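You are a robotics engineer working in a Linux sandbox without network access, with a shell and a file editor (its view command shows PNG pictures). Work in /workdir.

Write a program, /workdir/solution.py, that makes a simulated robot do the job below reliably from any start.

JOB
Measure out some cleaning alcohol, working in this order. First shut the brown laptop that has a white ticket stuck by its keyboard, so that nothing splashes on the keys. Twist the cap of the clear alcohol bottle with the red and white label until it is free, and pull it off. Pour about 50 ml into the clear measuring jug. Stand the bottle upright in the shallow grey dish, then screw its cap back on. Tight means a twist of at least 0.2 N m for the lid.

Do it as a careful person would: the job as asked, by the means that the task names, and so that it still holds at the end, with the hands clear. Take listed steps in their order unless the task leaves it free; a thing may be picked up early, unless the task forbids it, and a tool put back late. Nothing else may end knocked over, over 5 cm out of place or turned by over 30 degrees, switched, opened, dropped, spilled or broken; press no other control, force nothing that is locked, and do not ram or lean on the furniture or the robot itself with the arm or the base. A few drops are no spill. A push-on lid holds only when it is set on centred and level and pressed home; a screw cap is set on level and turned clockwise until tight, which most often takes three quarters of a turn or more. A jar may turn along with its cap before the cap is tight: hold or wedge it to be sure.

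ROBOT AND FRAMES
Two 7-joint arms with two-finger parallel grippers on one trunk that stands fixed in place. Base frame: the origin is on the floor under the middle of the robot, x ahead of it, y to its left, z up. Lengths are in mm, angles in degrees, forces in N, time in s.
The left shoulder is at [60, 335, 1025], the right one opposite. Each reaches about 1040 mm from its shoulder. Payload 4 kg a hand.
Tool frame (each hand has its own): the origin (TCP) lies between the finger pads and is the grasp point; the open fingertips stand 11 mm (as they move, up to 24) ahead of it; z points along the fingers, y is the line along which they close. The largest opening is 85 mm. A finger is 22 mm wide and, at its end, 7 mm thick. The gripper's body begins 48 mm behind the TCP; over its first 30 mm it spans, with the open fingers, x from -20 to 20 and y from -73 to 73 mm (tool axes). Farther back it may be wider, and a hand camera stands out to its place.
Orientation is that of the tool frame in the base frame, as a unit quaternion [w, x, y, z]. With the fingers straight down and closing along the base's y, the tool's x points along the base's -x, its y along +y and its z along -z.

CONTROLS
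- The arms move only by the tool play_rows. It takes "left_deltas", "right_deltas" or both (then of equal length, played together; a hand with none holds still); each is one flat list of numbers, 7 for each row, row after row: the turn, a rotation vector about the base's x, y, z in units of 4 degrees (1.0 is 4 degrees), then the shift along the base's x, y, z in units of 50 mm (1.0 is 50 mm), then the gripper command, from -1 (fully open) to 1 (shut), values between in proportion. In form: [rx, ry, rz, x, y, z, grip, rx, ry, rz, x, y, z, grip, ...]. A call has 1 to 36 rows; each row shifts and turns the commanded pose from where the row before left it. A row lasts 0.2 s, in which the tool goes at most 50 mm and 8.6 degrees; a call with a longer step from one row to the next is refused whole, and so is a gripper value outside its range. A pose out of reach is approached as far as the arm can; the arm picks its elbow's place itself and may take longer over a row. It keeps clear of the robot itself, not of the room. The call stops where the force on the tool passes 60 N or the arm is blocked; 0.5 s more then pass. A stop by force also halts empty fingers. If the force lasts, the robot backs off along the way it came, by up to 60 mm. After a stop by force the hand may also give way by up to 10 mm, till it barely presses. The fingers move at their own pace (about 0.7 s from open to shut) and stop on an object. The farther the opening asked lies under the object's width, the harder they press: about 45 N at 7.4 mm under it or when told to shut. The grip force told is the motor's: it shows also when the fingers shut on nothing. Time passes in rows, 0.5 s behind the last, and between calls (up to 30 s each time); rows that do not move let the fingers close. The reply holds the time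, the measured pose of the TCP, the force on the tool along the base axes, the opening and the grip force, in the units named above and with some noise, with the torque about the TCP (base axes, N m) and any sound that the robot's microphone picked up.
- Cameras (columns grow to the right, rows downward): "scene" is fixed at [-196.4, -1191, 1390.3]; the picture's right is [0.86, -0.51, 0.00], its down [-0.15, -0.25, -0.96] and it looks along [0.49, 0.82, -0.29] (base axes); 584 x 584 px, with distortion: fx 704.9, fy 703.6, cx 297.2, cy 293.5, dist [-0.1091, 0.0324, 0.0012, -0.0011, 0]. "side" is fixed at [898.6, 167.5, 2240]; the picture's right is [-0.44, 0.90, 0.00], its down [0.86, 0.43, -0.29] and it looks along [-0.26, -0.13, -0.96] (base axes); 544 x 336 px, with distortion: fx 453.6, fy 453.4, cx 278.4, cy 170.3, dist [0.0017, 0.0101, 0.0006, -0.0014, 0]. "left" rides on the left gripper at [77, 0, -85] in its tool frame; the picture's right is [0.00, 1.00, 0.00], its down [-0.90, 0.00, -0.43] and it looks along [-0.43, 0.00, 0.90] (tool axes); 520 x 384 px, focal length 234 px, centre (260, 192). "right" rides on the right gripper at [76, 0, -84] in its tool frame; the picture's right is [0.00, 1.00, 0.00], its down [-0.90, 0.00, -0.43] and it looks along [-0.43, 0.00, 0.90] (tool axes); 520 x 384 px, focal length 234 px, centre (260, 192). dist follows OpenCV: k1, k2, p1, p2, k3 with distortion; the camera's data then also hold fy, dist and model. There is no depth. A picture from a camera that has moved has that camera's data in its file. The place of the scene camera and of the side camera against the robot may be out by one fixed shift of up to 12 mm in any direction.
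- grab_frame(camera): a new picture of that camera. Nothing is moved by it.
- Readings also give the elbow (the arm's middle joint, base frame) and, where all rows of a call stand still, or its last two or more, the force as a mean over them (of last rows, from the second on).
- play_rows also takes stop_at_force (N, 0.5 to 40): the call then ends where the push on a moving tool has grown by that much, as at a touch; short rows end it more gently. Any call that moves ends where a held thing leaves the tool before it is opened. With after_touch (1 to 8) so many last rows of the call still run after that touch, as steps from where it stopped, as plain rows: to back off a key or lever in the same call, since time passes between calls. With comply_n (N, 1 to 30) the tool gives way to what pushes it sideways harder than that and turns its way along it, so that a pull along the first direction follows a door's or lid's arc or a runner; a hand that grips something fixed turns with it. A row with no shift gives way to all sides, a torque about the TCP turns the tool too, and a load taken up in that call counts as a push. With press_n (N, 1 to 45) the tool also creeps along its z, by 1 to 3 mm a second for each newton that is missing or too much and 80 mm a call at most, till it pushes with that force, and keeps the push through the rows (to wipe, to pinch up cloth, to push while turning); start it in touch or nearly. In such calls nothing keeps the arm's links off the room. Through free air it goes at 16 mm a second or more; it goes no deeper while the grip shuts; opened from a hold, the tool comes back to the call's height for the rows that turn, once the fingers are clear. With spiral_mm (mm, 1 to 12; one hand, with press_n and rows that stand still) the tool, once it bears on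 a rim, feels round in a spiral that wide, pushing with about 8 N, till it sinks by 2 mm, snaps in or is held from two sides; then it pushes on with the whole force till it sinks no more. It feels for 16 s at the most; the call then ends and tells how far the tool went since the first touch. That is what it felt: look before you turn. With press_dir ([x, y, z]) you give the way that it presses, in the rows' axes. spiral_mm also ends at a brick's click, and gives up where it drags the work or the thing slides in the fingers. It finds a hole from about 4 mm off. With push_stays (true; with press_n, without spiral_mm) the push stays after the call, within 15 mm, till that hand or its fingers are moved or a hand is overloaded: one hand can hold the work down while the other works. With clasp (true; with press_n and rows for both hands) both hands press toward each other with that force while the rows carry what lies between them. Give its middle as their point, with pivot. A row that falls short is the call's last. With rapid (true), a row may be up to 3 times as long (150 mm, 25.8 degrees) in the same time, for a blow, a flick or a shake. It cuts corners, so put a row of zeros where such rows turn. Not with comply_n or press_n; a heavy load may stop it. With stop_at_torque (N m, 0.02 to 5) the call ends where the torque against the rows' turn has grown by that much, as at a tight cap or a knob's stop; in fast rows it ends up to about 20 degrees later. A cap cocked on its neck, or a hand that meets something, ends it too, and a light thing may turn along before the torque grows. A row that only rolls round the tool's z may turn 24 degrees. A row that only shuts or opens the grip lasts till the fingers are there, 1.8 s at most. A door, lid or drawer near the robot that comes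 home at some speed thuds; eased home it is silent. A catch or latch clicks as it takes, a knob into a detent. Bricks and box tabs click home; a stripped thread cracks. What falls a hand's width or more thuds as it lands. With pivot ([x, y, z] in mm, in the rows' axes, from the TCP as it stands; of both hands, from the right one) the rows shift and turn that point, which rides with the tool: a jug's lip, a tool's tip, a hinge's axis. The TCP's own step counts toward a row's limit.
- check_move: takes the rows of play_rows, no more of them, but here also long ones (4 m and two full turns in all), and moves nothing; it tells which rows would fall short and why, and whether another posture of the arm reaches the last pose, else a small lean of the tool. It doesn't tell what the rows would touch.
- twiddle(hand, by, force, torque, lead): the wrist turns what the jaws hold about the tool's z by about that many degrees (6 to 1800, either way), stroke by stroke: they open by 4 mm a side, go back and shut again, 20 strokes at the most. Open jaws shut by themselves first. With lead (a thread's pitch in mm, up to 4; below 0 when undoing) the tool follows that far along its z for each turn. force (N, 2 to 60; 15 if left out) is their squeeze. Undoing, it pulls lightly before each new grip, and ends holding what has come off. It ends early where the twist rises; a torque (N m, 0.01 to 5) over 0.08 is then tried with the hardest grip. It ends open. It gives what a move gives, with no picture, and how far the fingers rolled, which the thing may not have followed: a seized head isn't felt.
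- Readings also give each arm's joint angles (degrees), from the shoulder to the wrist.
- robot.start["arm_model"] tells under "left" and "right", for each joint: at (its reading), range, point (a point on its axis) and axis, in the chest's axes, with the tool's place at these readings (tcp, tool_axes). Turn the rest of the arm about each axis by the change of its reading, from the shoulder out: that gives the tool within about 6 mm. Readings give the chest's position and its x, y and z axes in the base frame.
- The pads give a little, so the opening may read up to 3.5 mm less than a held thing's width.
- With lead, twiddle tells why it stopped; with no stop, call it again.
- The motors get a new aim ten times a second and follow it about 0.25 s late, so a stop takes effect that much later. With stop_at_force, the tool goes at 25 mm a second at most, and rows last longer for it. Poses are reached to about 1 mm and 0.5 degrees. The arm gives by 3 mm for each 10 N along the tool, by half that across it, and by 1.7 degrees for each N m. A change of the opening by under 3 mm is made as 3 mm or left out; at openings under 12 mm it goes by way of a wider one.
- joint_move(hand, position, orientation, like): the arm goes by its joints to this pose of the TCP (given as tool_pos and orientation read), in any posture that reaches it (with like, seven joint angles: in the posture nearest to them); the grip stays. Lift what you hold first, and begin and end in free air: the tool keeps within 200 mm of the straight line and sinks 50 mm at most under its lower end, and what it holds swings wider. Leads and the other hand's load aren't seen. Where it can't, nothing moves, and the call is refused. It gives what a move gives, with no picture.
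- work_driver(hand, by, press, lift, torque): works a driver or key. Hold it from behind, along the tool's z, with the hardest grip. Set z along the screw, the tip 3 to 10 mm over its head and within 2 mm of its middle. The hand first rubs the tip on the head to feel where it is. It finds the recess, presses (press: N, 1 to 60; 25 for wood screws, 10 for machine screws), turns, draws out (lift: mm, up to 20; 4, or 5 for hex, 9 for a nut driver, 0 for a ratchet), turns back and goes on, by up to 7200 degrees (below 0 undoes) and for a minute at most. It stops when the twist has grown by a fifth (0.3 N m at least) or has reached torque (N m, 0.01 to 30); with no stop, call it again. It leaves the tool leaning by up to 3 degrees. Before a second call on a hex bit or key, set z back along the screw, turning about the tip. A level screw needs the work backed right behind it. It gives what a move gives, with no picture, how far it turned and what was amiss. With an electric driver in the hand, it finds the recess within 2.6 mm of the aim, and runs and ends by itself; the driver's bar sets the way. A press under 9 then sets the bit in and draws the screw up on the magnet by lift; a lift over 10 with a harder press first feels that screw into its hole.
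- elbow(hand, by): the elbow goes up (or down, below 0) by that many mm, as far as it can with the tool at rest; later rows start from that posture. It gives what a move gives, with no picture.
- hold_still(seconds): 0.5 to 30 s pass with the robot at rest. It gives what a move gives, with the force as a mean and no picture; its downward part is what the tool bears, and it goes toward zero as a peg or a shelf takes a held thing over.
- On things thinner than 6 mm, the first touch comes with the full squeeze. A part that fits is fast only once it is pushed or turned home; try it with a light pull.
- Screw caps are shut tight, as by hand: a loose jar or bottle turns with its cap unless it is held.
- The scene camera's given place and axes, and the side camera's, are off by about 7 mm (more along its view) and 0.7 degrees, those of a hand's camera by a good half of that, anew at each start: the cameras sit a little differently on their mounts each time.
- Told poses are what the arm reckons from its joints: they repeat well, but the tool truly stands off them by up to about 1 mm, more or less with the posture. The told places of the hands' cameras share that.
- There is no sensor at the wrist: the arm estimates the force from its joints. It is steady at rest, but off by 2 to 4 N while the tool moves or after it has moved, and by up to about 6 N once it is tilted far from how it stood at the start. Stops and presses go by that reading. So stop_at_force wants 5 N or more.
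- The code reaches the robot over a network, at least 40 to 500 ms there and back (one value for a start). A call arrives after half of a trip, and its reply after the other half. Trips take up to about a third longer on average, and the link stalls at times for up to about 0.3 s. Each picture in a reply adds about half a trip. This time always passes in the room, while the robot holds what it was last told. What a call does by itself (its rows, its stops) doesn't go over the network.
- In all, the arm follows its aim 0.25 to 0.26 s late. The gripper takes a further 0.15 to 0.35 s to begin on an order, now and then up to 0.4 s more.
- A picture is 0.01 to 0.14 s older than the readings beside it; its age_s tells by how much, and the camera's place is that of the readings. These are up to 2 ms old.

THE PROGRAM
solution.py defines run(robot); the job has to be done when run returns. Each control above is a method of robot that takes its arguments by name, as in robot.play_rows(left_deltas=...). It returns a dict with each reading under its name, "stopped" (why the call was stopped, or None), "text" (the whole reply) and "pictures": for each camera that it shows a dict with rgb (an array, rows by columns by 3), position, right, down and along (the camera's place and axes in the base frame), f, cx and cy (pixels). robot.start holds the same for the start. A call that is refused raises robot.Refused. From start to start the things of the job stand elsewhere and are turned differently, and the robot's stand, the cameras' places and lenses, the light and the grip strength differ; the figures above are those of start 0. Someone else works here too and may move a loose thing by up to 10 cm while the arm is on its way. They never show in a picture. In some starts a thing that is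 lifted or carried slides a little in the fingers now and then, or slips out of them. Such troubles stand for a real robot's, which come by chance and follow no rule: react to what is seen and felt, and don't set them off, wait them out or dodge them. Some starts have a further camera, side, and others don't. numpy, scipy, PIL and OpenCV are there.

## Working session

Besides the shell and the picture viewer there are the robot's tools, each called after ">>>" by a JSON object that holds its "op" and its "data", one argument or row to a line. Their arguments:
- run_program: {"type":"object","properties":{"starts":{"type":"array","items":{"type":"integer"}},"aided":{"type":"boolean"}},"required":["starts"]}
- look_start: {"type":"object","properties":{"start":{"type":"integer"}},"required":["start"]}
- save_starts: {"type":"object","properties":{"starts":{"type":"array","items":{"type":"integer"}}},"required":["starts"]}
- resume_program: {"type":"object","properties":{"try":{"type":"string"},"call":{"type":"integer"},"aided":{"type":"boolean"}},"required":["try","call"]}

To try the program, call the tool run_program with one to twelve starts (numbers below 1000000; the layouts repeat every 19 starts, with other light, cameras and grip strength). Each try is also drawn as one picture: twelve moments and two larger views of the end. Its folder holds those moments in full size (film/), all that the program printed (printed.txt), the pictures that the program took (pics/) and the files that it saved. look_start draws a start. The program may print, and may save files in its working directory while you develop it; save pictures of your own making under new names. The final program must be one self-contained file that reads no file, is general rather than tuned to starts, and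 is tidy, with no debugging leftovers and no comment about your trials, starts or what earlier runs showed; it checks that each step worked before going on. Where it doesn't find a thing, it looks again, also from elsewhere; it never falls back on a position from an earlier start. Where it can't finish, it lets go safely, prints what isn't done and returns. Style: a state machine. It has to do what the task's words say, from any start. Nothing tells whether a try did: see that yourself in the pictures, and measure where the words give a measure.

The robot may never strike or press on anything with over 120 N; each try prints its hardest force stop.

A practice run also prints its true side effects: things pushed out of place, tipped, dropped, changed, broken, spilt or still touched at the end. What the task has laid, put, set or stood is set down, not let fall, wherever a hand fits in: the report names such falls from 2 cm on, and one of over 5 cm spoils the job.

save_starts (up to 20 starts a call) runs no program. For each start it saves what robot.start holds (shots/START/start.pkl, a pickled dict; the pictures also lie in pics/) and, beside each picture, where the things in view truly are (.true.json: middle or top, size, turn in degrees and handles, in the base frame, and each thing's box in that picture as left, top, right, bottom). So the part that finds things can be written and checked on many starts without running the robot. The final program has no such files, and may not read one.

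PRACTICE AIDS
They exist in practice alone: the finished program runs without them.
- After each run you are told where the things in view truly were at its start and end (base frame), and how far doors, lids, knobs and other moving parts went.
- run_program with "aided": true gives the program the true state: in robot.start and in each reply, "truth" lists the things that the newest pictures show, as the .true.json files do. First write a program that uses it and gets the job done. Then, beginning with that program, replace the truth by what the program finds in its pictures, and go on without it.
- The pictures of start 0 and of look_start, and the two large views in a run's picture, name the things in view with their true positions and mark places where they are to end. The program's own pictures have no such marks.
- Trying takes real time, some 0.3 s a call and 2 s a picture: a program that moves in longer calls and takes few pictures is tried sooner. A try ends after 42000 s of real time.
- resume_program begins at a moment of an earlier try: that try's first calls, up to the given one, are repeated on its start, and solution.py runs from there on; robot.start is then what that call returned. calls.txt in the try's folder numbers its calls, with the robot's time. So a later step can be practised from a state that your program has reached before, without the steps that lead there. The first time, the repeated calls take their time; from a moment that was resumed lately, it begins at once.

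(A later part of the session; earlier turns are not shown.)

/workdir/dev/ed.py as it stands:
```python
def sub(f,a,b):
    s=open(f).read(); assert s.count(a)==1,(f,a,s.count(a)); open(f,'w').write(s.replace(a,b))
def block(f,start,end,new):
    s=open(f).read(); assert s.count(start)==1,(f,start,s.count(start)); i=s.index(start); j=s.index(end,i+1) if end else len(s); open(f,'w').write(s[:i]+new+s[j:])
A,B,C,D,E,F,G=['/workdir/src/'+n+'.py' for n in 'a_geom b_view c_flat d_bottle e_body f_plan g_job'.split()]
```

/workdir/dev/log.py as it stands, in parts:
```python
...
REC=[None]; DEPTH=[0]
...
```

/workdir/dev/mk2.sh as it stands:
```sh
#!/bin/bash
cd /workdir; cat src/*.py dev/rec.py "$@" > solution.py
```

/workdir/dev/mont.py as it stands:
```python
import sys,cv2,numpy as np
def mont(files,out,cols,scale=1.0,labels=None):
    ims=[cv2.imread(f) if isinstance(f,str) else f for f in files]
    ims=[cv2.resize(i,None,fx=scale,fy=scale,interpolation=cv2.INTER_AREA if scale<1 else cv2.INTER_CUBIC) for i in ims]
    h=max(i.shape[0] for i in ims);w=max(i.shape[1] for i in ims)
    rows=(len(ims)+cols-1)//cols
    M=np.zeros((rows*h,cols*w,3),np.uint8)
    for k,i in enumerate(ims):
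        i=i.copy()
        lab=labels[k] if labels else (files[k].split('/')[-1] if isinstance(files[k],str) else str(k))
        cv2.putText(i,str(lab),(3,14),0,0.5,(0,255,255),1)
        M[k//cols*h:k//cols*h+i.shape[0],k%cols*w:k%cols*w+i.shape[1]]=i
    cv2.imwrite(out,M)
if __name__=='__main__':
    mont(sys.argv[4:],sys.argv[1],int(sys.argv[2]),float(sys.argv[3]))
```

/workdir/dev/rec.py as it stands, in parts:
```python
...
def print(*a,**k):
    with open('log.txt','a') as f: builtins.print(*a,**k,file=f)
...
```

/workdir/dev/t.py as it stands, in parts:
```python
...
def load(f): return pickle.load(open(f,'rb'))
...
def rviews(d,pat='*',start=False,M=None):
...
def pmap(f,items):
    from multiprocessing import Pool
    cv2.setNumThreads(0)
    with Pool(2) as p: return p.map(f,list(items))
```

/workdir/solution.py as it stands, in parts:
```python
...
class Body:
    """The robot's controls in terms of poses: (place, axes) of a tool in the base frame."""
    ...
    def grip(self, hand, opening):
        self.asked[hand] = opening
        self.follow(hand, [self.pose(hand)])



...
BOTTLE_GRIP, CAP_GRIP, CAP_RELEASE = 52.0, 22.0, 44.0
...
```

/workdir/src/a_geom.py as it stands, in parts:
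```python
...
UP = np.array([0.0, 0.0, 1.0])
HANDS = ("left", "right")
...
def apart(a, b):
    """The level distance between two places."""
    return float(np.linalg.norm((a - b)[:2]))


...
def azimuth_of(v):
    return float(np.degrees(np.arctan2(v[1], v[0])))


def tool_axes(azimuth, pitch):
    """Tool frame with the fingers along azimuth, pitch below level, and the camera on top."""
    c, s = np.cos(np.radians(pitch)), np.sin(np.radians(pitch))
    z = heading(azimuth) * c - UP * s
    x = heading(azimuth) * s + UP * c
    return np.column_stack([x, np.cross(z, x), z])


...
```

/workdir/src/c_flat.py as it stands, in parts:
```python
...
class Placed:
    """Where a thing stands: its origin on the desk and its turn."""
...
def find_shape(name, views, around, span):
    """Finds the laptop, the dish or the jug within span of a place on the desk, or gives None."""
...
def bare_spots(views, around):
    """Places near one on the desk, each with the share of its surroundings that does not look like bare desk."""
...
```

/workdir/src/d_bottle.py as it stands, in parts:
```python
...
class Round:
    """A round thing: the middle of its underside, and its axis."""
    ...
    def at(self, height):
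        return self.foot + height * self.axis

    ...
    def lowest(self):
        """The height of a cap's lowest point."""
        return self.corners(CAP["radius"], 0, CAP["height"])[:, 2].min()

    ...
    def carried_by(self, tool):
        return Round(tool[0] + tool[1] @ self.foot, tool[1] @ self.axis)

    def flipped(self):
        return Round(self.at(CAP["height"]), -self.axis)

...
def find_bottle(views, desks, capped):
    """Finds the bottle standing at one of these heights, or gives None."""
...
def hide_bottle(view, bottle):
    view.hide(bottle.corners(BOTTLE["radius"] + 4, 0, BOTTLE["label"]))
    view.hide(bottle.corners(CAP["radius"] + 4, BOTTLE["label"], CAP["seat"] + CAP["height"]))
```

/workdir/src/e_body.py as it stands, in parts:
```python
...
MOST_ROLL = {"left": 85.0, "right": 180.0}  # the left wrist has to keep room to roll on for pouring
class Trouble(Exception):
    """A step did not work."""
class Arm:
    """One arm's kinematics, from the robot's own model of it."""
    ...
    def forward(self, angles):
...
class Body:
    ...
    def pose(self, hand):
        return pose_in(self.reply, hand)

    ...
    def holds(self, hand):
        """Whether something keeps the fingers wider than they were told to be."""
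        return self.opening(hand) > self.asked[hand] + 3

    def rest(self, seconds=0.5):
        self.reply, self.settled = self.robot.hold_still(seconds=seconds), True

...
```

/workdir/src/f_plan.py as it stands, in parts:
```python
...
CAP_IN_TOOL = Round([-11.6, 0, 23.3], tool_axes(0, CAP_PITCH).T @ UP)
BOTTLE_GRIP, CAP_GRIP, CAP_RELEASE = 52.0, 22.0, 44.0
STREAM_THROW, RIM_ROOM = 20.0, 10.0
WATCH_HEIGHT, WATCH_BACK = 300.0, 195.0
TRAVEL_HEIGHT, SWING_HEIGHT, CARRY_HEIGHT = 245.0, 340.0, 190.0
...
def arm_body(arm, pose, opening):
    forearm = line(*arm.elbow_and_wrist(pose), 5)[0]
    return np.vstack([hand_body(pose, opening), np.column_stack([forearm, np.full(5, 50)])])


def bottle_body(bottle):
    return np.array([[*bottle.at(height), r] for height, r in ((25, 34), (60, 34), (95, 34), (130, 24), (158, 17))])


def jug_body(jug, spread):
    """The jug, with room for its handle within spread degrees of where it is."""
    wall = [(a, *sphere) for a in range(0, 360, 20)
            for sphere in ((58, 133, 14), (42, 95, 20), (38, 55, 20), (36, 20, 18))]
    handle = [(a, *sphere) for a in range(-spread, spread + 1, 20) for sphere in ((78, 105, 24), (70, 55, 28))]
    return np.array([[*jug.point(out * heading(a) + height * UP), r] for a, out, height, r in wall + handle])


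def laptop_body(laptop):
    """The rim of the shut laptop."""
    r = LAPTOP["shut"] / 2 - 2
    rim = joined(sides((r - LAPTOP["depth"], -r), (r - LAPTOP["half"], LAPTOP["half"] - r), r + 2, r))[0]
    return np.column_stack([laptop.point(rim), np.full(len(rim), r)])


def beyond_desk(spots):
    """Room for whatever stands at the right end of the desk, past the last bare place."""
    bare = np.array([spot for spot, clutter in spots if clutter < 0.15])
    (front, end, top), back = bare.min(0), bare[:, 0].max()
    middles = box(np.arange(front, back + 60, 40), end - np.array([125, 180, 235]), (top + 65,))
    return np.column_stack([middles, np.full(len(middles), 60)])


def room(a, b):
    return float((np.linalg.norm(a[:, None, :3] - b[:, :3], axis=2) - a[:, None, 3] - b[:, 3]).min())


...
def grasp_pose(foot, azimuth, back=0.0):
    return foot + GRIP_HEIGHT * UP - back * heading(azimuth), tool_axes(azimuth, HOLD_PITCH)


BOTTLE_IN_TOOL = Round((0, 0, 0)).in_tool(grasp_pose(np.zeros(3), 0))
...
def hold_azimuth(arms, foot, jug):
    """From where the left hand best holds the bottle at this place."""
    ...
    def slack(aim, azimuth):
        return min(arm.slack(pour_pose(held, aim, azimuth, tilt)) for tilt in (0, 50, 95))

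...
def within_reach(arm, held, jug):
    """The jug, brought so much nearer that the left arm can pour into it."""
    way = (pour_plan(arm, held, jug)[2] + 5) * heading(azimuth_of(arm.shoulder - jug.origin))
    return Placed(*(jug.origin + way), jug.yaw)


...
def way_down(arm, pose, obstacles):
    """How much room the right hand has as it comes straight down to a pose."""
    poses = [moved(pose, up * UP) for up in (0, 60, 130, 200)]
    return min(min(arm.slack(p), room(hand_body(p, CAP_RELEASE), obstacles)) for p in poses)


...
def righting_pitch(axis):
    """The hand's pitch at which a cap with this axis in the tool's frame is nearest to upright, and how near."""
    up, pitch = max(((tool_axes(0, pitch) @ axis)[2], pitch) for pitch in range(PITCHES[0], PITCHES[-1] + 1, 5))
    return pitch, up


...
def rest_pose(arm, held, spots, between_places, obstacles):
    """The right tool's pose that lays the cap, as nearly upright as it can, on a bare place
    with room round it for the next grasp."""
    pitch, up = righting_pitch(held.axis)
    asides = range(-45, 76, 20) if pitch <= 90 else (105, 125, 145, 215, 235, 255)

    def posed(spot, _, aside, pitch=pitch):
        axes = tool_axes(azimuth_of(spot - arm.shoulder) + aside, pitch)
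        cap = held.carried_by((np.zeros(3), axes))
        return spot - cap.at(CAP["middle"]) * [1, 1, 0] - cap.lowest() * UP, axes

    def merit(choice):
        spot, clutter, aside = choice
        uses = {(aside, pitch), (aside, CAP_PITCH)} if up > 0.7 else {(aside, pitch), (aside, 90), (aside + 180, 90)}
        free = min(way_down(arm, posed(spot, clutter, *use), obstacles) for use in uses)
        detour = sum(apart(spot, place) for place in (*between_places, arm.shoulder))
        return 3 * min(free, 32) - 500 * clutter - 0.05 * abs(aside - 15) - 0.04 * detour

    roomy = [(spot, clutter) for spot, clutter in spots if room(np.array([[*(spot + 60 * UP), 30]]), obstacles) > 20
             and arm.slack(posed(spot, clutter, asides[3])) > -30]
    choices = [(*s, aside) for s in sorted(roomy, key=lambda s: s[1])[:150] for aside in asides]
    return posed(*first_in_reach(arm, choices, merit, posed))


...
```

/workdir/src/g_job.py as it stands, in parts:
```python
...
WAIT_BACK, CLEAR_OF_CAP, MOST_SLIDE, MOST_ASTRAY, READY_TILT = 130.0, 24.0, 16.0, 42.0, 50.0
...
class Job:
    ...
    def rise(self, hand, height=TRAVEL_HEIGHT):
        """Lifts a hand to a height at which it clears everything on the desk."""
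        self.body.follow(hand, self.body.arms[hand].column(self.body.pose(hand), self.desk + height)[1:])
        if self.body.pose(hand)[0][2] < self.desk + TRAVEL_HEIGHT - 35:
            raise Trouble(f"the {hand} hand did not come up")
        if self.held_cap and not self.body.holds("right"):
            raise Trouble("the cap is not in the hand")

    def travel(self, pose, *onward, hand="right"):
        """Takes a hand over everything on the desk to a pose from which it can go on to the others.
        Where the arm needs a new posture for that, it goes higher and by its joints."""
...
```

View /workdir/view/cap294.png

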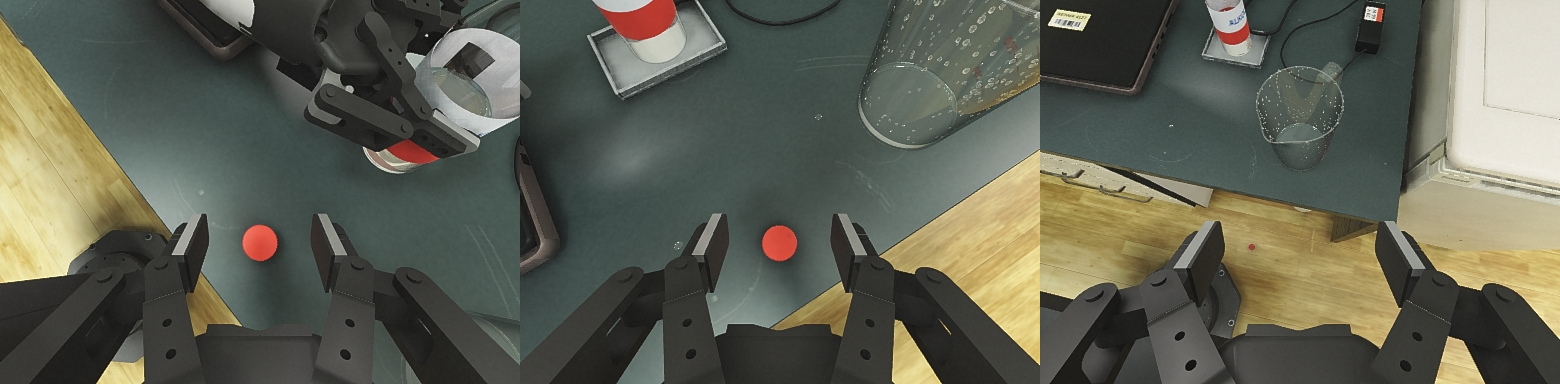

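```bash
cd /workdir && cat > dev/x7.py <<'EOF'
exec(open('/workdir/dev/t.py').read())
import re
for d in sorted(glob.glob('/workdir/runs/0[23][0-9]_start*')):
    if not os.path.exists(d+'/log.txt'): continue
    L=open(d+'/log.txt').read().split('\n')
    f0=sorted(glob.glob(d+'/*_take_bottle_left.pkl'))
    if not f0: continue
    T=load(f0[0])['truth']
    if 'parts dish' not in T: continue
    dish=np.array(T['parts dish']['centre']); st=load(d+'/start.pkl'); arm=Arm(st['arm_model']['right'],np.array(st['chest position']),180)
    for i,l in enumerate(L):
        if ('right hand): the held thing left' in l and '[play' in l) or 'TEST DROP' in l:
            rec=next(x for x in L[i:] if x.startswith('> recover'))
            q=np.array(json.loads(re.findall(r'\[[^]]*\]',rec)[1]),float); p,ax=arm.forward(q)[:2]
            fc=next((x for x in L[i:] if 'find_cap' in x and 'None' not in x),None)
            if fc:
                c=np.array(re.search(r'R\[([^]]*)\]',fc)[1].split(),float); w=c-p
                o='went %.0f toward %.0f (rel. hand %.0f) %s'%(np.linalg.norm(w[:2]),azimuth_of(w),(azimuth_of(w)-azimuth_of(ax[:,2])+180)%360-180,re.search(r'lean \S+',fc)[0])
            else: o='not found'
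            print(d[-12:],'test' if 'TEST' in l else 'slip','from',(p-dish).round(),o)
EOF
python3 dev/x7.py
```

```text
022_start167 slip from [174.  73. 110.] went 48 toward -16 (rel. hand -3) lean 0.0
022_start168 slip from [-205.   71.  270.] went 138 toward 15 (rel. hand -38) lean 0.0
023_start176 test from [-213.  -58.   76.] went 28 toward 4 (rel. hand 173) lean 180.0
023_start180 test from [-249.   19.   57.] went 515 toward -41 (rel. hand 138) lean 90.0
023_start182 test from [ -84. -279.   77.] went 22 toward 65 (rel. hand 168) lean 180.0
023_start186 test from [-246. -309.   81.] went 21 toward -179 (rel. hand -14) lean 0.0
024_start190 test from [-190.  -25.   53.] went 42 toward 31 (rel. hand 175) lean 180.0
024_start192 test from [-183.   16.   51.] went 25 toward 38 (rel. hand -178) lean 180.0
024_start192 slip from [-188.   15.   35.] went 71 toward -58 (rel. hand -3) lean 180.0
024_start192 slip from [-160.  -42.  336.] went 48 toward 18 (rel. hand 35) lean 180.0
024_start199 slip from [-261.   -6.  190.] went 170 toward 44 (rel. hand -6) lean 90.0
024_start201 test from [ -64. -280.   60.] went 15 toward 31 (rel. hand 175) lean 180.0
025_start203 slip from [-207. -263.   90.] went 78 toward 47 (rel. hand 1) lean 180.0
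027_start221 slip from [-196.   51.   40.] went 14 toward 91 (rel. hand 36) lean 0.0
027_start221 slip from [-203.   58.  227.] went 80 toward -9 (rel. hand -0) lean 180.0
029_start227 slip from [-187.  -79.   38.] went 26 toward -26 (rel. hand -9) lean 0.0
033_start241 test from [-204. -261.   46.] not found
033_start244 test from [-202.   50.   40.] went 34 toward 52 (rel. hand 1) lean 0.0
033_start251 slip from [-188.  -83.  184.] went 77 toward 169 (rel. hand 145) lean 180.0
033_start251 slip from [-194.  -76.  212.] went 52 toward 55 (rel. hand 82) lean 0.0
033_start252 test from [-207.  -82.   98.] went 17 toward 160 (rel. hand 152) lean 0.0
033_start253 test from [-189. -107.  101.] went 22 toward 67 (rel. hand 36) lean 0.0
033_start254 slip from [-187. -242.  238.] not found
033_start255 test from [-238. -285.   43.] went 7 toward 125 (rel. hand 87) lean 0.0
033_start257 test from [-194.  -40.   38.] not found
033_start258 test from [ -69. -289.   42.] went 14 toward 75 (rel. hand 37) lean 0.0
```

```bash
cd /workdir && cat > dev/x8.py <<'EOF'
# per layout: the state at put_cap_down, rebuilt from recorded survey pictures
exec(open('/workdir/dev/t.py').read())
def one(d):
    V=rviews(d,'*_survey_*'); st=load(d+'/start.pkl')
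    T=load(sorted(glob.glob(d+'/*_take_bottle_left.pkl'))[0])['truth']
    b=find_bottle(V,np.arange(600,950,12),True); desk=b.foot[2]
    for v in V: hide_bottle(v,b)
    th={n:find_shape(n,V,np.array([*m,desk]),450) for n,m in (("laptop",(800,200)),("dish",(650,-100)),("jug",(650,-200)))}
    spots=bare_spots(V,th['dish'].origin)
    return dict(d=d,bottle=b.foot,things={k:(*t.origin,t.yaw) for k,t in th.items()},spots=spots,model=st['arm_model'],chest=st['chest position'])
by={}
for d in sorted(glob.glob('/workdir/runs/0[23][0-9]_start*')):
    if int(d.split('/')[-1][:3])>=24 and len(glob.glob(d+'/*_survey_*.pkl'))>=3 and glob.glob(d+'/*_take_bottle_left.pkl'): by.setdefault(int(d.split('start')[-1])%19,[]).append(d)
D=[d for k in sorted(by) for d in by[k][-2:]]
print(sorted(by),len(D))
pickle.dump(pmap(one,D),open('/workdir/dev/rest.pk','wb'))
EOF
time python3 dev/x8.py
```

```text
[0, 1, 2, 3, 4, 5, 6, 7, 8, 9, 10, 11, 12, 13, 14, 15, 16, 17, 18] 36
real	2m29.507s
user	4m21.787s
sys	0m8.156s
```

```bash
cd /workdir && cat > dev/x9.py <<'EOF'
exec(open('/workdir/dev/t.py').read())
S=load('/workdir/dev/rest.pk')
def one(s):
    arms={h:Arm(s['model'][h],np.array(s['chest']),MOST_ROLL[h]) for h in HANDS}; arm=arms['right']
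    th={k:Placed(*v) for k,v in s['things'].items()}; foot=s['bottle']; jug=th['jug']; dish=th['dish'].origin
    az=hold_azimuth(arms,foot,jug)
    left=[arm_body(arms['left'],grasp_pose(f,hold_azimuth(arms,f,jug),b),85) for f in (foot,dish) for b in (0,WAIT_BACK)]
    obs=np.vstack([jug_body(jug,20),laptop_body(th['laptop']),bottle_body(Round(foot)),beyond_desk(s['spots']),jug_body(within_reach(arms['left'],BOTTLE_IN_TOOL,jug),20),bottle_body(Round(dish)),*left])
    spots=s['spots']; held=CAP_IN_TOOL; here=foot+245*UP; pitch=50
    corner=np.array([p for p,c in spots if c<0.15]).min(0)
    def posed(spot,aside):
        axes=tool_axes(azimuth_of(spot-arm.shoulder)+aside,pitch); cap=held.carried_by((np.zeros(3),axes))
        return spot-cap.at(8)*[1,1,0]-cap.lowest()*UP,axes
    rows=[]
    for spot,c in spots:
        if c<0.12 and room(np.array([[*(spot+60*UP),30]]),obs)>20 and arm.slack(posed(spot,15))>-30:
            for aside in range(-45,76,20):
                rows.append([*(spot-dish)[:2],c,aside,way_down(arm,posed(spot,aside),obs),sum(apart(spot,p) for p in (here,dish,arm.shoulder)),*(spot-corner)[:2],apart(spot,here)])
    return np.array(rows),corner-dish,foot-dish,jug.origin-dish
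R=pmap(one,S); pickle.dump(R,open('/workdir/dev/rest2.pk','wb'))
for s,(r,corner,b,j) in zip(S,R):
    base=3*np.minimum(r[:,4],32)-500*r[:,2]-0.05*abs(r[:,3]-15)-0.04*r[:,5]; inward=np.minimum(r[:,6],r[:,7])
    o=''
    for k,cap in ((0,0),(0.3,140),(0.6,140)):
        x=r[np.argmax(base+k*np.minimum(inward,cap))]; o+=' | (%4.0f %4.0f) c%.2f free%3.0f in%4.0f way%4.0f'%(*x[:3],x[4],min(x[6:8]),x[8])
    print('%2d'%(int(s['d'].split('start')[-1])%19),corner[:2].round(),len(r)//7,o)
EOF
time python3 dev/x9.py
```

```text
 0 [-280. -340.] 259  | (-180  -20) c0.00 free 37 in 100 way 272 | (-160  -60) c0.01 free 42 in 120 way 316 | (-140  -60) c0.02 free 52 in 140 way 322
 0 [-280. -340.] 241  | (-180    0) c0.00 free 47 in 100 way 253 | (-160  -60) c0.01 free 44 in 120 way 316 | (-140  -60) c0.02 free 49 in 140 way 322
 1 [-280. -340.] 102  | ( -60 -280) c0.03 free 46 in  60 way 332 | (  20 -180) c0.04 free 44 in 160 way 283 | (  20 -180) c0.04 free 44 in 160 way 283
 2 [-280. -340.] 193  | (-180   20) c0.00 free 38 in 100 way 215 | (-160   20) c0.01 free 45 in 120 way 222 | (-140  -40) c0.02 free 32 in 140 way 285
 2 [-280. -340.] 196  | (-180   20) c0.00 free 35 in 100 way 215 | (-160    0) c0.01 free 47 in 120 way 240 | (-140  -20) c0.02 free 47 in 140 way 266
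 3 [-280. -340.] 136  | (-200    0) c0.01 free 78 in  80 way 169 | (-160   20) c0.02 free 41 in 120 way 177 | (-140  -60) c0.02 free 38 in 140 way 252
 3 [-280. -340.] 132  | (-200   20) c0.01 free 74 in  80 way 155 | (-140  -60) c0.02 free 36 in 140 way 255 | (-140  -60) c0.02 free 36 in 140 way 255
 4 [-280. -320.] 131  | (-180  -80) c0.00 free 34 in 100 way 150 | (-160  -80) c0.01 free 32 in 120 way 152 | (-140  -80) c0.03 free 34 in 140 way 157
 4 [-280. -340.] 129  | (-180  -80) c0.00 free 33 in 100 way 151 | (-180  -80) c0.00 free 33 in 100 way 151 | (-140  -60) c0.03 free 49 in 140 way 139
 5 [-280. -340.] 83  | (-200  -40) c0.02 free 46 in  80 way 130 | (-180  -40) c0.02 free 34 in 100 way 119 | (-180  -40) c0.02 free 34 in 100 way 119
 5 [-280. -360.] 115  | (-200  -80) c0.01 free 35 in  80 way 162 | (-180  -60) c0.01 free 34 in 100 way 135 | (-180  -60) c0.01 free 34 in 100 way 135
 6 [-280. -340.] 123  | (-180 -120) c0.00 free 32 in 100 way 164 | (-140 -120) c0.01 free 44 in 140 way 185 | (-140 -120) c0.01 free 44 in 140 way 185
 6 [-280. -340.] 124  | (-180 -100) c0.00 free 45 in 100 way 147 | (-160 -100) c0.01 free 33 in 120 way 158 | (-140 -100) c0.02 free 38 in 140 way 171
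 7 [-260. -340.] 180  | (-180 -200) c0.00 free 39 in  80 way 272 | (-120 -180) c0.01 free 47 in 140 way 242 | (-120 -180) c0.01 free 47 in 140 way 242
 7 [-280. -340.] 173  | (-180 -240) c0.00 free 58 in 100 way 312 | (-180 -240) c0.00 free 58 in 100 way 312 | (-120 -200) c0.04 free 56 in 140 way 262
 8 [-280. -340.] 116  | (-240 -280) c0.05 free 35 in  40 way 326 | (  20 -180) c0.05 free 49 in 160 way 358 | (  20 -180) c0.05 free 49 in 160 way 358
 8 [-280. -340.] 112  | (-240 -280) c0.06 free 35 in  40 way 326 | (  20 -180) c0.05 free 48 in 160 way 357 | (  20 -180) c0.05 free 48 in 160 way 357
 9 [-260. -340.] 103  | (-260    0) c0.06 free 32 in   0 way 161 | (  20 -180) c0.05 free 32 in 160 way 201 | (  20 -180) c0.05 free 32 in 160 way 201
 9 [-280. -340.] 101  | (-240   20) c0.04 free 34 in  40 way 145 | (  20 -180) c0.05 free 34 in 160 way 202 | (  20 -180) c0.05 free 34 in 160 way 202
10 [-280. -340.] 143  | (-200  -40) c0.00 free 79 in  80 way 171 | (-160  -60) c0.01 free 52 in 120 way 208 | (-140  -40) c0.02 free 54 in 140 way 205
10 [-280. -340.] 140  | (-180  -40) c0.00 free 82 in 100 way 178 | (-160  -80) c0.01 free 45 in 120 way 223 | (-140  -40) c0.02 free 58 in 140 way 201
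11 [-280. -340.] 148  | (  20 -180) c0.04 free 64 in 160 way 336 | (  20 -180) c0.04 free 64 in 160 way 336 | (  20 -180) c0.04 free 64 in 160 way 336
11 [-280. -340.] 144  | ( -60 -280) c0.03 free 36 in  60 way 385 | (  20 -180) c0.04 free 62 in 160 way 336 | (  20 -180) c0.04 free 62 in 160 way 336
12 [-280. -340.] 90  | (  40 -180) c0.05 free 36 in 160 way 239 | (  40 -180) c0.05 free 36 in 160 way 239 | (  40 -180) c0.05 free 36 in 160 way 239
12 [-280. -340.] 89  | (  40 -180) c0.06 free 35 in 160 way 241 | (  40 -180) c0.06 free 35 in 160 way 241 | (  40 -180) c0.06 free 35 in 160 way 241
13 [-280. -340.] 96  | (-200 -260) c0.02 free 34 in  80 way 322 | (-200 -260) c0.02 free 34 in  80 way 322 | (  20 -180) c0.05 free 49 in 160 way 370
13 [-280. -340.] 91  | (-200 -260) c0.01 free 33 in  80 way 324 | (-200 -260) c0.01 free 33 in  80 way 324 | (  20 -180) c0.05 free 45 in 160 way 374
14 [-260. -340.] 178  | (-120  -60) c0.05 free 35 in 140 way 203 | (-120  -60) c0.05 free 35 in 140 way 203 | (-120  -60) c0.05 free 35 in 140 way 203
14 [-260. -340.] 185  | (-120  -60) c0.05 free 36 in 140 way 203 | (-120  -60) c0.05 free 36 in 140 way 203 | (-120  -60) c0.05 free 36 in 140 way 203
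15 [-280. -340.] 84  | ( 180   40) c0.03 free 25 in 380 way 341 | ( 180   40) c0.03 free 25 in 380 way 341 | ( 180   40) c0.03 free 25 in 380 way 341
16 [-260. -340.] 164  | (-200   20) c0.01 free 47 in  60 way 204 | (-140    0) c0.03 free 36 in 120 way 241 | (-140    0) c0.03 free 36 in 120 way 241
16 [-280. -340.] 187  | (-200   60) c0.01 free 76 in  80 way 167 | (-180   60) c0.01 free 59 in 100 way 173 | (-140   40) c0.03 free 33 in 140 way 208
17 [-280. -340.] 155  | (-180  -60) c0.01 free 79 in 100 way 168 | (-140  -60) c0.02 free 67 in 140 way 185 | (-140  -60) c0.02 free 67 in 140 way 185
17 [-280. -340.] 156  | (-180  -60) c0.00 free 81 in 100 way 170 | (-160  -60) c0.01 free 80 in 120 way 177 | (-140  -60) c0.02 free 67 in 140 way 186
18 [-260. -340.] 147  | (-180  -60) c0.00 free 57 in  80 way 162 | (-160  -60) c0.01 free 51 in 100 way 171 | (-120  -60) c0.03 free 46 in 140 way 195
18 [-260. -340.] 153  | (-180  -80) c0.00 free 43 in  80 way 178 | (-160  -80) c0.01 free 38 in 100 way 186 | (-120  -60) c0.03 free 48 in 140 way 193
real	0m36.665s
user	1m5.586s
sys	0m0.080s
```

```bash
cd /workdir && python3 - <<'EOF'
import sys; sys.path.insert(0,'dev')
from ed import *
sub(F,'''def beyond_desk(spots):
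    """Room for whatever stands at the right end of the desk, past the last bare place."""
    bare = np.array([spot for spot, clutter in spots if clutter < 0.15])
''','''def bare_places(spots):
    return np.array([spot for spot, clutter in spots if clutter < 0.15])


def beyond_desk(spots):
    """Room for whatever stands at the right end of the desk, past the last bare place."""
    bare = bare_places(spots)
''')
sub(F,'''on a bare place
    with room round it for the next grasp."""
    pitch, up = righting_pitch(held.axis)
    asides = range(-45, 76, 20) if pitch <= 90 else (105, 125, 145, 215, 235, 255)
''','''on a bare place
    well in from the desk's edges, with room round it for the next grasp."""
    pitch, up = righting_pitch(held.axis)
    asides = range(-45, 76, 20) if pitch <= 90 else (105, 125, 145, 215, 235, 255)
    corner = bare_places(spots).min(0)

    def fault(spot, clutter):
        return 500 * clutter - 0.6 * min(*(spot - corner)[:2], IN_FROM_EDGE)
''')
sub(F,'3 * min(free, 32) - 500 * clutter - 0.05','3 * min(free, 32) - fault(spot, clutter) - 0.05')
sub(F,'sorted(roomy, key=lambda s: s[1])[:150]','sorted(roomy, key=lambda s: fault(*s))[:150]')
sub(F,'STREAM_THROW, RIM_ROOM = 20.0, 10.0\n','STREAM_THROW, RIM_ROOM, IN_FROM_EDGE = 20.0, 10.0, 140.0\n')
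sub(G,'''        if self.body.pose(hand)[0][2] < self.desk + TRAVEL_HEIGHT - 35:
            raise Trouble(f"the {hand} hand did not come up")
        if self.held_cap and not self.body.holds("right"):
            raise Trouble("the cap is not in the hand")
''','''        if self.held_cap and not self.body.holds("right"):
            raise Trouble("the cap is not in the hand")
        if self.body.pose(hand)[0][2] < self.desk + TRAVEL_HEIGHT - 35:
            raise Trouble(f"the {hand} hand did not come up")
''')
EOF
cat > dev/x10.py <<'EOF'
exec(open('/workdir/dev/t.py').read())
S=load('/workdir/dev/rest.pk')
def seg(p,a,b):
    t=np.clip((p-a)[:2]@(b-a)[:2]/apart(a,b)**2,0,1); return apart(p,a+t*(b-a))
def one(s):
    arms={h:Arm(s['model'][h],np.array(s['chest']),MOST_ROLL[h]) for h in HANDS}; arm=arms['right']
    th={k:Placed(*v) for k,v in s['things'].items()}; foot=s['bottle']; jug=th['jug']; dish=th['dish'].origin
    left=[arm_body(arms['left'],grasp_pose(f,hold_azimuth(arms,f,jug),b),85) for f in (foot,dish) for b in (0,WAIT_BACK)]
    base=[jug_body(jug,20),laptop_body(th['laptop']),beyond_desk(s['spots'])]
    obs=np.vstack(base+[bottle_body(Round(foot)),jug_body(within_reach(arms['left'],BOTTLE_IN_TOOL,jug),20),bottle_body(Round(dish)),*left])
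    o='%2d'%(int(s['d'].split('start')[-1])%19); t=time.time()
    for name,held,ob in (('up',CAP_IN_TOOL,obs),('flip',CAP_IN_TOOL.flipped(),np.vstack(base+[bottle_body(Round(foot))]))):
        try:
            p=rest_pose(arm,held,s['spots'],(foot+245*UP,dish),ob); c=held.carried_by(p).at(8)
            cl=min(s['spots'],key=lambda x:apart(x[0],c))[1]
            o+=' | %s (%4.0f %4.0f) c%.2f az%4.0f free%3.0f jug%4.0f'%(name,*(c-dish)[:2],cl,azimuth_of(p[1][:,2]),way_down(arm,p,ob),min(seg(jug.origin,foot,c),seg(jug.origin,dish,c)))
        except Trouble as e: o+=' | '+str(e)
    return o+' %.1fs'%(time.time()-t)
print('\n'.join(pmap(one,S)))
EOF
python3 dev/x10.py
```

```text
 0 | up (-140  -60) c0.02 az  32 free 52 jug 254 | flip (-140   40) c0.02 az -48 free 39 jug 349 5.0s
 0 | up (-140  -60) c0.02 az  32 free 49 jug 253 | flip (-140  -60) c0.02 az -58 free117 jug 253 5.0s
 1 | up (  20 -180) c0.04 az  30 free 44 jug 209 | flip (-240  140) c0.07 az -11 free 66 jug 231 4.9s
 2 | up (-140  -40) c0.02 az  29 free 32 jug 206 | flip (-140  -40) c0.02 az -61 free 86 jug 206 5.3s
 2 | up (-140  -20) c0.02 az  31 free 47 jug 225 | flip (-140  -20) c0.02 az -59 free 69 jug 225 5.2s
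 3 | up (-140  -60) c0.02 az  -0 free 38 jug 204 | flip (-140  -60) c0.02 az -50 free 53 jug 204 5.0s
 3 | up (-140  -60) c0.02 az  -1 free 36 jug 203 | flip (-140  -60) c0.02 az -51 free 56 jug 203 5.1s
 4 | up (-140  -80) c0.03 az  23 free 34 jug 190 | flip (-140 -100) c0.03 az -29 free 53 jug 170 4.9s
 4 | up (-140  -60) c0.03 az  25 free 49 jug 210 | flip (-140 -100) c0.03 az -29 free 52 jug 171 4.9s
 5 | up (-180  -40) c0.02 az  12 free 34 jug 159 | flip (-220  -20) c0.04 az -15 free 73 jug 178 5.0s
 5 | up (-180  -60) c0.01 az -10 free 34 jug 147 | flip (-200  -40) c0.02 az -17 free 58 jug 167 4.9s
 6 | up (-140 -120) c0.01 az -12 free 44 jug 152 | flip (-140  -80) c0.03 az  52 free 35 jug 190 4.8s
 6 | up (-140 -100) c0.02 az  10 free 38 jug 171 | flip (-140  -80) c0.03 az  52 free 36 jug 190 4.8s
 7 | up (-120 -180) c0.01 az  18 free 47 jug 145 | flip (-120 -180) c0.01 az  38 free 54 jug 145 4.9s
 7 | up (-120 -200) c0.04 az  16 free 56 jug 145 | flip (-120 -200) c0.04 az  36 free 65 jug 145 4.9s
 8 | up (  20 -180) c0.05 az  65 free 49 jug 118 | flip (-120   20) c0.06 az -45 free  9 jug 199 5.1s
 8 | up (  20 -180) c0.05 az  65 free 48 jug 117 | flip (-120   20) c0.06 az -45 free  9 jug 199 4.7s
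 9 | up (  20 -180) c0.05 az  49 free 32 jug 186 | flip (-160  100) c0.04 az -13 free 32 jug 199 4.8s
 9 | up (  20 -180) c0.05 az  49 free 34 jug 191 | flip (-160  100) c0.04 az -14 free 34 jug 204 4.9s
10 | up (-140  -40) c0.02 az  30 free 54 jug 273 | flip (-180 -100) c0.00 az -65 free 35 jug 235 4.8s
10 | up (-140  -40) c0.02 az  30 free 58 jug 270 | flip (-160 -120) c0.01 az  43 free 51 jug 207 4.8s
11 | up (  20 -180) c0.04 az  45 free 64 jug 220 | flip (-120  -40) c0.05 az -10 free 24 jug 209 4.8s
11 | up (  20 -180) c0.04 az  45 free 62 jug 219 | flip (-120  -40) c0.05 az -10 free 24 jug 207 4.8s
12 | up (  40 -180) c0.05 az  69 free 36 jug 158 | flip (-180  100) c0.04 az -10 free 39 jug 196 4.8s
12 | up (  40 -180) c0.06 az  69 free 35 jug 160 | flip (-200  100) c0.03 az -10 free 55 jug 198 4.7s
13 | up (  20 -180) c0.05 az  33 free 49 jug  75 | flip (-180 -300) c0.04 az  22 free 26 jug  37 4.8s
13 | up (  20 -180) c0.05 az  33 free 45 jug  77 | flip (-200 -300) c0.05 az  21 free 27 jug  44 4.7s
14 | up (-120  -60) c0.05 az -19 free 35 jug 212 | flip (-100  -80) c0.05 az -71 free 47 jug 207 4.7s
14 | up (-120  -60) c0.05 az -19 free 36 jug 212 | flip (-100  -80) c0.04 az -71 free 48 jug 208 4.8s
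15 | up ( 180   40) c0.03 az  45 free 25 jug 196 | flip (-160  100) c0.04 az -12 free 34 jug 196 4.7s
16 | up (-140    0) c0.03 az   3 free 36 jug 175 | flip (-120   20) c0.04 az -47 free 40 jug 195 4.8s
16 | up (-140   40) c0.03 az   6 free 33 jug 207 | flip (-140   40) c0.03 az -24 free 58 jug 207 4.9s
17 | up (-140  -60) c0.02 az  25 free 67 jug 223 | flip (-140  -60) c0.02 az -25 free 36 jug 223 4.8s
17 | up (-140  -60) c0.02 az  25 free 67 jug 225 | flip (-140  -60) c0.02 az -25 free 38 jug 225 4.7s
18 | up (-120  -60) c0.03 az  24 free 46 jug 230 | flip (-100  -80) c0.04 az -68 free 38 jug 212 4.6s
18 | up (-120  -60) c0.03 az  25 free 48 jug 232 | flip (-120  -80) c0.03 az -27 free 36 jug 212 4.7s
```

```bash
cd /workdir && python3 - <<'EOF'
import sys; sys.path.insert(0,'dev')
from ed import *
sub(F,'return 3 * min(free, 32) - fault(spot, clutter) - 0.05','return 3 * min(free, 32) + 5 * min(free, 20) - fault(spot, clutter) - 0.05')
EOF
awk 'length>120' src/*.py | wc -l; python3 dev/x10.py | awk '{k=$1} !(k in s){s[k]=1; print}'
cat > dev/drop3.py <<'EOF'
_lower=Body.lower; DROPPED=[]
def _drop_lower(self,hand,*st,**k):
    if REC[0].tag=='put_cap_down' and not DROPPED:
        DROPPED.append(1)
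        _lower(self,hand,*st[:2],**k); print('   TEST DROP from',self.pose(hand)[0])
        self.grip(hand,45.0); self.grip(hand,CAP_GRIP)
        raise Trouble('test drop')
    _lower(self,hand,*st,**k)
Body.lower=_drop_lower
EOF
dev/mk2.sh dev/log.py dev/drop3.py; python3 -c "import ast;ast.parse(open('solution.py').read())"
```

```text
0
 0 | up (-140  -60) c0.02 az  32 free 52 jug 254 | flip (-140   40) c0.02 az -48 free 39 jug 349 4.9s
 1 | up (  20 -180) c0.04 az  30 free 44 jug 209 | flip (-240  140) c0.07 az -11 free 66 jug 231 4.9s
 2 | up (-140  -40) c0.02 az  29 free 32 jug 206 | flip (-140  -40) c0.02 az -61 free 86 jug 206 4.8s
 3 | up (-140  -60) c0.02 az  -0 free 38 jug 204 | flip (-140  -60) c0.02 az -50 free 53 jug 204 4.9s
 4 | up (-140  -80) c0.03 az  23 free 34 jug 190 | flip (-140 -100) c0.03 az -29 free 53 jug 170 4.8s
 5 | up (-180  -40) c0.02 az  12 free 34 jug 159 | flip (-220  -20) c0.04 az -15 free 73 jug 178 4.8s
 6 | up (-140 -120) c0.01 az -12 free 44 jug 152 | flip (-140  -80) c0.03 az  52 free 35 jug 190 4.9s
 7 | up (-120 -180) c0.01 az  18 free 47 jug 145 | flip (-120 -180) c0.01 az  38 free 54 jug 145 4.9s
 8 | up (  20 -180) c0.05 az  65 free 49 jug 118 | flip ( -60 -280) c0.03 az  38 free 17 jug  44 4.8s
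 9 | up (  20 -180) c0.05 az  49 free 32 jug 186 | flip (-160  100) c0.04 az -13 free 32 jug 199 4.8s
10 | up (-140  -40) c0.02 az  30 free 54 jug 273 | flip (-180 -100) c0.00 az -65 free 35 jug 235 4.8s
11 | up (  20 -180) c0.04 az  45 free 64 jug 220 | flip (-120  -40) c0.05 az -10 free 24 jug 209 4.8s
12 | up (  40 -180) c0.05 az  69 free 36 jug 158 | flip (-180  100) c0.04 az -10 free 39 jug 196 4.9s
13 | up (  20 -180) c0.05 az  33 free 49 jug  75 | flip (-180 -300) c0.04 az  22 free 26 jug  37 5.0s
14 | up (-120  -60) c0.05 az -19 free 35 jug 212 | flip (-100  -80) c0.05 az -71 free 47 jug 207 4.9s
15 | up ( 180   40) c0.03 az  45 free 25 jug 196 | flip (-160  100) c0.04 az -12 free 34 jug 196 4.8s
16 | up (-140    0) c0.03 az   3 free 36 jug 175 | flip (-120   20) c0.04 az -47 free 40 jug 195 4.9s
17 | up (-140  -60) c0.02 az  25 free 67 jug 223 | flip (-140  -60) c0.02 az -25 free 36 jug 223 4.8s
18 | up (-120  -60) c0.03 az  24 free 46 jug 230 | flip (-100  -80) c0.04 az -68 free 38 jug 212 4.7s
```

>>> {"op": "run_program", "data": {
  "starts": [274,275,279,277],
  "aided": true
}}

```text
start 274: the program ran to its end; ended at 574 s after 294 calls; force stops 0; side effects: none; picture: runs/040_start274/film.png
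truly, at the start (base frame, mm): ticketed laptop lid middle [809.0, 344.0, 914.0], turned to 70.0 degrees (shut 0.0, open 112.0); alcohol bottle middle [493.0, 25.0, 844.0], turned 3.0 degrees; measuring jug middle [563.0, -182.0, 832.0], turned 139.0 degrees; parts dish middle [750.0, -20.0, 766.0], turned 90.0 degrees; lid middle [493.0, 25.0, 923.0], turned 3.0 degrees
truly, at the end (base frame, mm): ticketed laptop lid middle [718.0, 342.0, 786.0], turned to -0.0 degrees (shut 0.0, open 112.0); alcohol bottle middle [748.0, -22.0, 848.0], turned 4.0 degrees; measuring jug middle [563.0, -182.0, 832.0], turned 139.0 degrees; parts dish middle [750.0, -20.0, 766.0], turned 90.0 degrees; lid middle [748.0, -22.0, 927.0], turned -11.0 degrees; mains lead middle [902.0, -120.0, 772.0]; charger lead middle [799.0, -200.0, 763.0]; ticketed laptop middle [720.0, 342.0, 770.0], turned -89.0 degrees; loose mains plug middle [1014.0, -141.0, 767.0], turned -33.0 degrees; laptop charger middle [850.0, -300.0, 775.0], turned 0.0 degrees; charger tip middle [989.0, -260.0, 765.0], turned 11.0 degrees
truly, parts that move: ticketed laptop lid turns from 0 (shut) to 112 (open) degrees: 70 at the start, -0 to 70 on the way, -0 at the end; ticketed laptop test button slides from 0 (shut) to 2 (open) mm: -0 at the start, -0 to -0 on the way, -0 at the end; right desk top drawer slides from 0 (shut) to 430 (open) mm: 0 at the start, 0 to 0 on the way, 0 at the end; right desk second drawer slides from 0 (shut) to 430 (open) mm: 0 at the start, 0 to 0 on the way, 0 at the end

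start 275: the program ran to its end; ended at 712 s after 330 calls; force stops 0; side effects: none; picture: runs/040_start275/film.png
truly, at the start (base frame, mm): ticketed laptop lid middle [809.0, 144.0, 914.0], turned to 70.0 degrees (shut 0.0, open 112.0); alcohol bottle middle [650.0, -240.0, 844.0], turned -27.0 degrees; measuring jug middle [554.0, -415.0, 832.0], turned -24.0 degrees; parts dish middle [750.0, -220.0, 766.0], turned 90.0 degrees; lid middle [650.0, -240.0, 923.0], turned -27.0 degrees
truly, at the end (base frame, mm): ticketed laptop lid middle [718.0, 142.0, 786.0], turned to -0.0 degrees (shut 0.0, open 112.0); alcohol bottle middle [749.0, -221.0, 848.0], turned -26.0 degrees; measuring jug middle [554.0, -415.0, 832.0], turned -24.0 degrees; parts dish middle [750.0, -220.0, 766.0], turned 90.0 degrees; lid middle [749.0, -221.0, 927.0], turned 89.0 degrees; mains lead middle [902.0, -320.0, 772.0]; charger lead middle [799.0, -400.0, 763.0]; ticketed laptop middle [720.0, 142.0, 770.0], turned -89.0 degrees; loose mains plug middle [1014.0, -341.0, 767.0], turned -33.0 degrees; laptop charger middle [850.0, -500.0, 775.0], turned 0.0 degrees; charger tip middle [989.0, -460.0, 765.0], turned 11.0 degrees
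truly, parts that move: ticketed laptop lid turns from 0 (shut) to 112 (open) degrees: 70 at the start, -0 to 70 on the way, -0 at the end; ticketed laptop power button slides from 0 (shut) to 2 (open) mm: -0 at the start, -0 to -0 on the way, -0 at the end; ticketed laptop test button slides from 0 (shut) to 2 (open) mm: -0 at the start, -0 to -0 on the way, -0 at the end; right desk top drawer slides from 0 (shut) to 430 (open) mm: 0 at the start, 0 to 0 on the way, 0 at the end; right desk second drawer slides from 0 (shut) to 430 (open) mm: 0 at the start, 0 to 0 on the way, 0 at the end

start 279: the program ran to its end; ended at 503 s after 250 calls; force stops 0; side effects: none; picture: runs/040_start279/film.png
truly, at the start (base frame, mm): ticketed laptop lid middle [909.0, 194.0, 914.0], turned to 70.0 degrees (shut 0.0, open 112.0); alcohol bottle middle [581.0, -114.0, 844.0], turned 44.0 degrees; measuring jug middle [654.0, -291.0, 832.0], turned -108.0 degrees; parts dish middle [850.0, -170.0, 766.0], turned 90.0 degrees; lid middle [581.0, -114.0, 923.0], turned 44.0 degrees
truly, at the end (base frame, mm): ticketed laptop lid middle [818.0, 192.0, 786.0], turned to -0.0 degrees (shut 0.0, open 112.0); alcohol bottle middle [848.0, -170.0, 848.0], turned 44.0 degrees; measuring jug middle [654.0, -291.0, 832.0], turned -108.0 degrees; parts dish middle [850.0, -170.0, 766.0], turned 90.0 degrees; lid middle [848.0, -170.0, 928.0], turned 129.0 degrees; ticketed laptop test button middle [929.0, 41.0, 781.0], slid to -0.0 (shut 0.0, open 2.0); mains lead middle [1002.0, -270.0, 772.0]; charger lead middle [899.0, -350.0, 763.0]; ticketed laptop middle [820.0, 192.0, 770.0], turned -89.0 degrees; loose mains plug middle [1114.0, -291.0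, 767.0], turned -33.0 degrees; laptop charger middle [950.0, -450.0, 775.0], turned 0.0 degrees; charger tip middle [1089.0, -410.0, 765.0], turned 11.0 degrees
truly, parts that move: ticketed laptop lid turns from 0 (shut) to 112 (open) degrees: 70 at the start, -0 to 70 on the way, -0 at the end; ticketed laptop power button slides from 0 (shut) to 2 (open) mm: -0 at the start, -0 to -0 on the way, -0 at the end; ticketed laptop test button slides from 0 (shut) to 2 (open) mm: -0 at the start, -0 to -0 on the way, -0 at the end; right desk top drawer slides from 0 (shut) to 430 (open) mm: 0 at the start, 0 to 0 on the way, 0 at the end; right desk second drawer slides from 0 (shut) to 430 (open) mm: 0 at the start, 0 to 0 on the way, 0 at the end

start 277: the program ran to its end; ended at 667 s after 302 calls; force stops 0; side effects: none; picture: runs/040_start277/film.png
truly, at the start (base frame, mm): ticketed laptop lid middle [809.0, 344.0, 914.0], turned to 70.0 degrees (shut 0.0, open 112.0); alcohol bottle middle [558.0, 60.0, 844.0], turned 36.0 degrees; measuring jug middle [516.0, -218.0, 832.0], turned 83.0 degrees; parts dish middle [750.0, -20.0, 766.0], turned 90.0 degrees; lid middle [558.0, 60.0, 923.0], turned 36.0 degrees
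truly, at the end (base frame, mm): ticketed laptop lid middle [718.0, 342.0, 786.0], turned to -0.0 degrees (shut 0.0, open 112.0); alcohol bottle middle [746.0, -21.0, 848.0], turned 32.0 degrees; measuring jug middle [516.0, -218.0, 832.0], turned 83.0 degrees; parts dish middle [750.0, -20.0, 766.0], turned 90.0 degrees; lid middle [746.0, -21.0, 927.0], turned 112.0 degrees; mains lead middle [902.0, -120.0, 772.0]; charger lead middle [799.0, -199.0, 763.0]; ticketed laptop middle [720.0, 342.0, 770.0], turned -89.0 degrees; loose mains plug middle [1014.0, -141.0, 767.0], turned -33.0 degrees; laptop charger middle [850.0, -300.0, 775.0], turned 0.0 degrees; charger tip middle [989.0, -260.0, 765.0], turned 11.0 degrees
truly, parts that move: ticketed laptop lid turns from 0 (shut) to 112 (open) degrees: 70 at the start, -0 to 70 on the way, -0 at the end; ticketed laptop test button slides from 0 (shut) to 2 (open) mm: -0 at the start, -0 to -0 on the way, -0 at the end; right desk top drawer slides from 0 (shut) to 430 (open) mm: 0 at the start, 0 to 0 on the way, 0 at the end; right desk second drawer slides from 0 (shut) to 430 (open) mm: 0 at the start, 0 to 0 on the way, 0 at the end
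```

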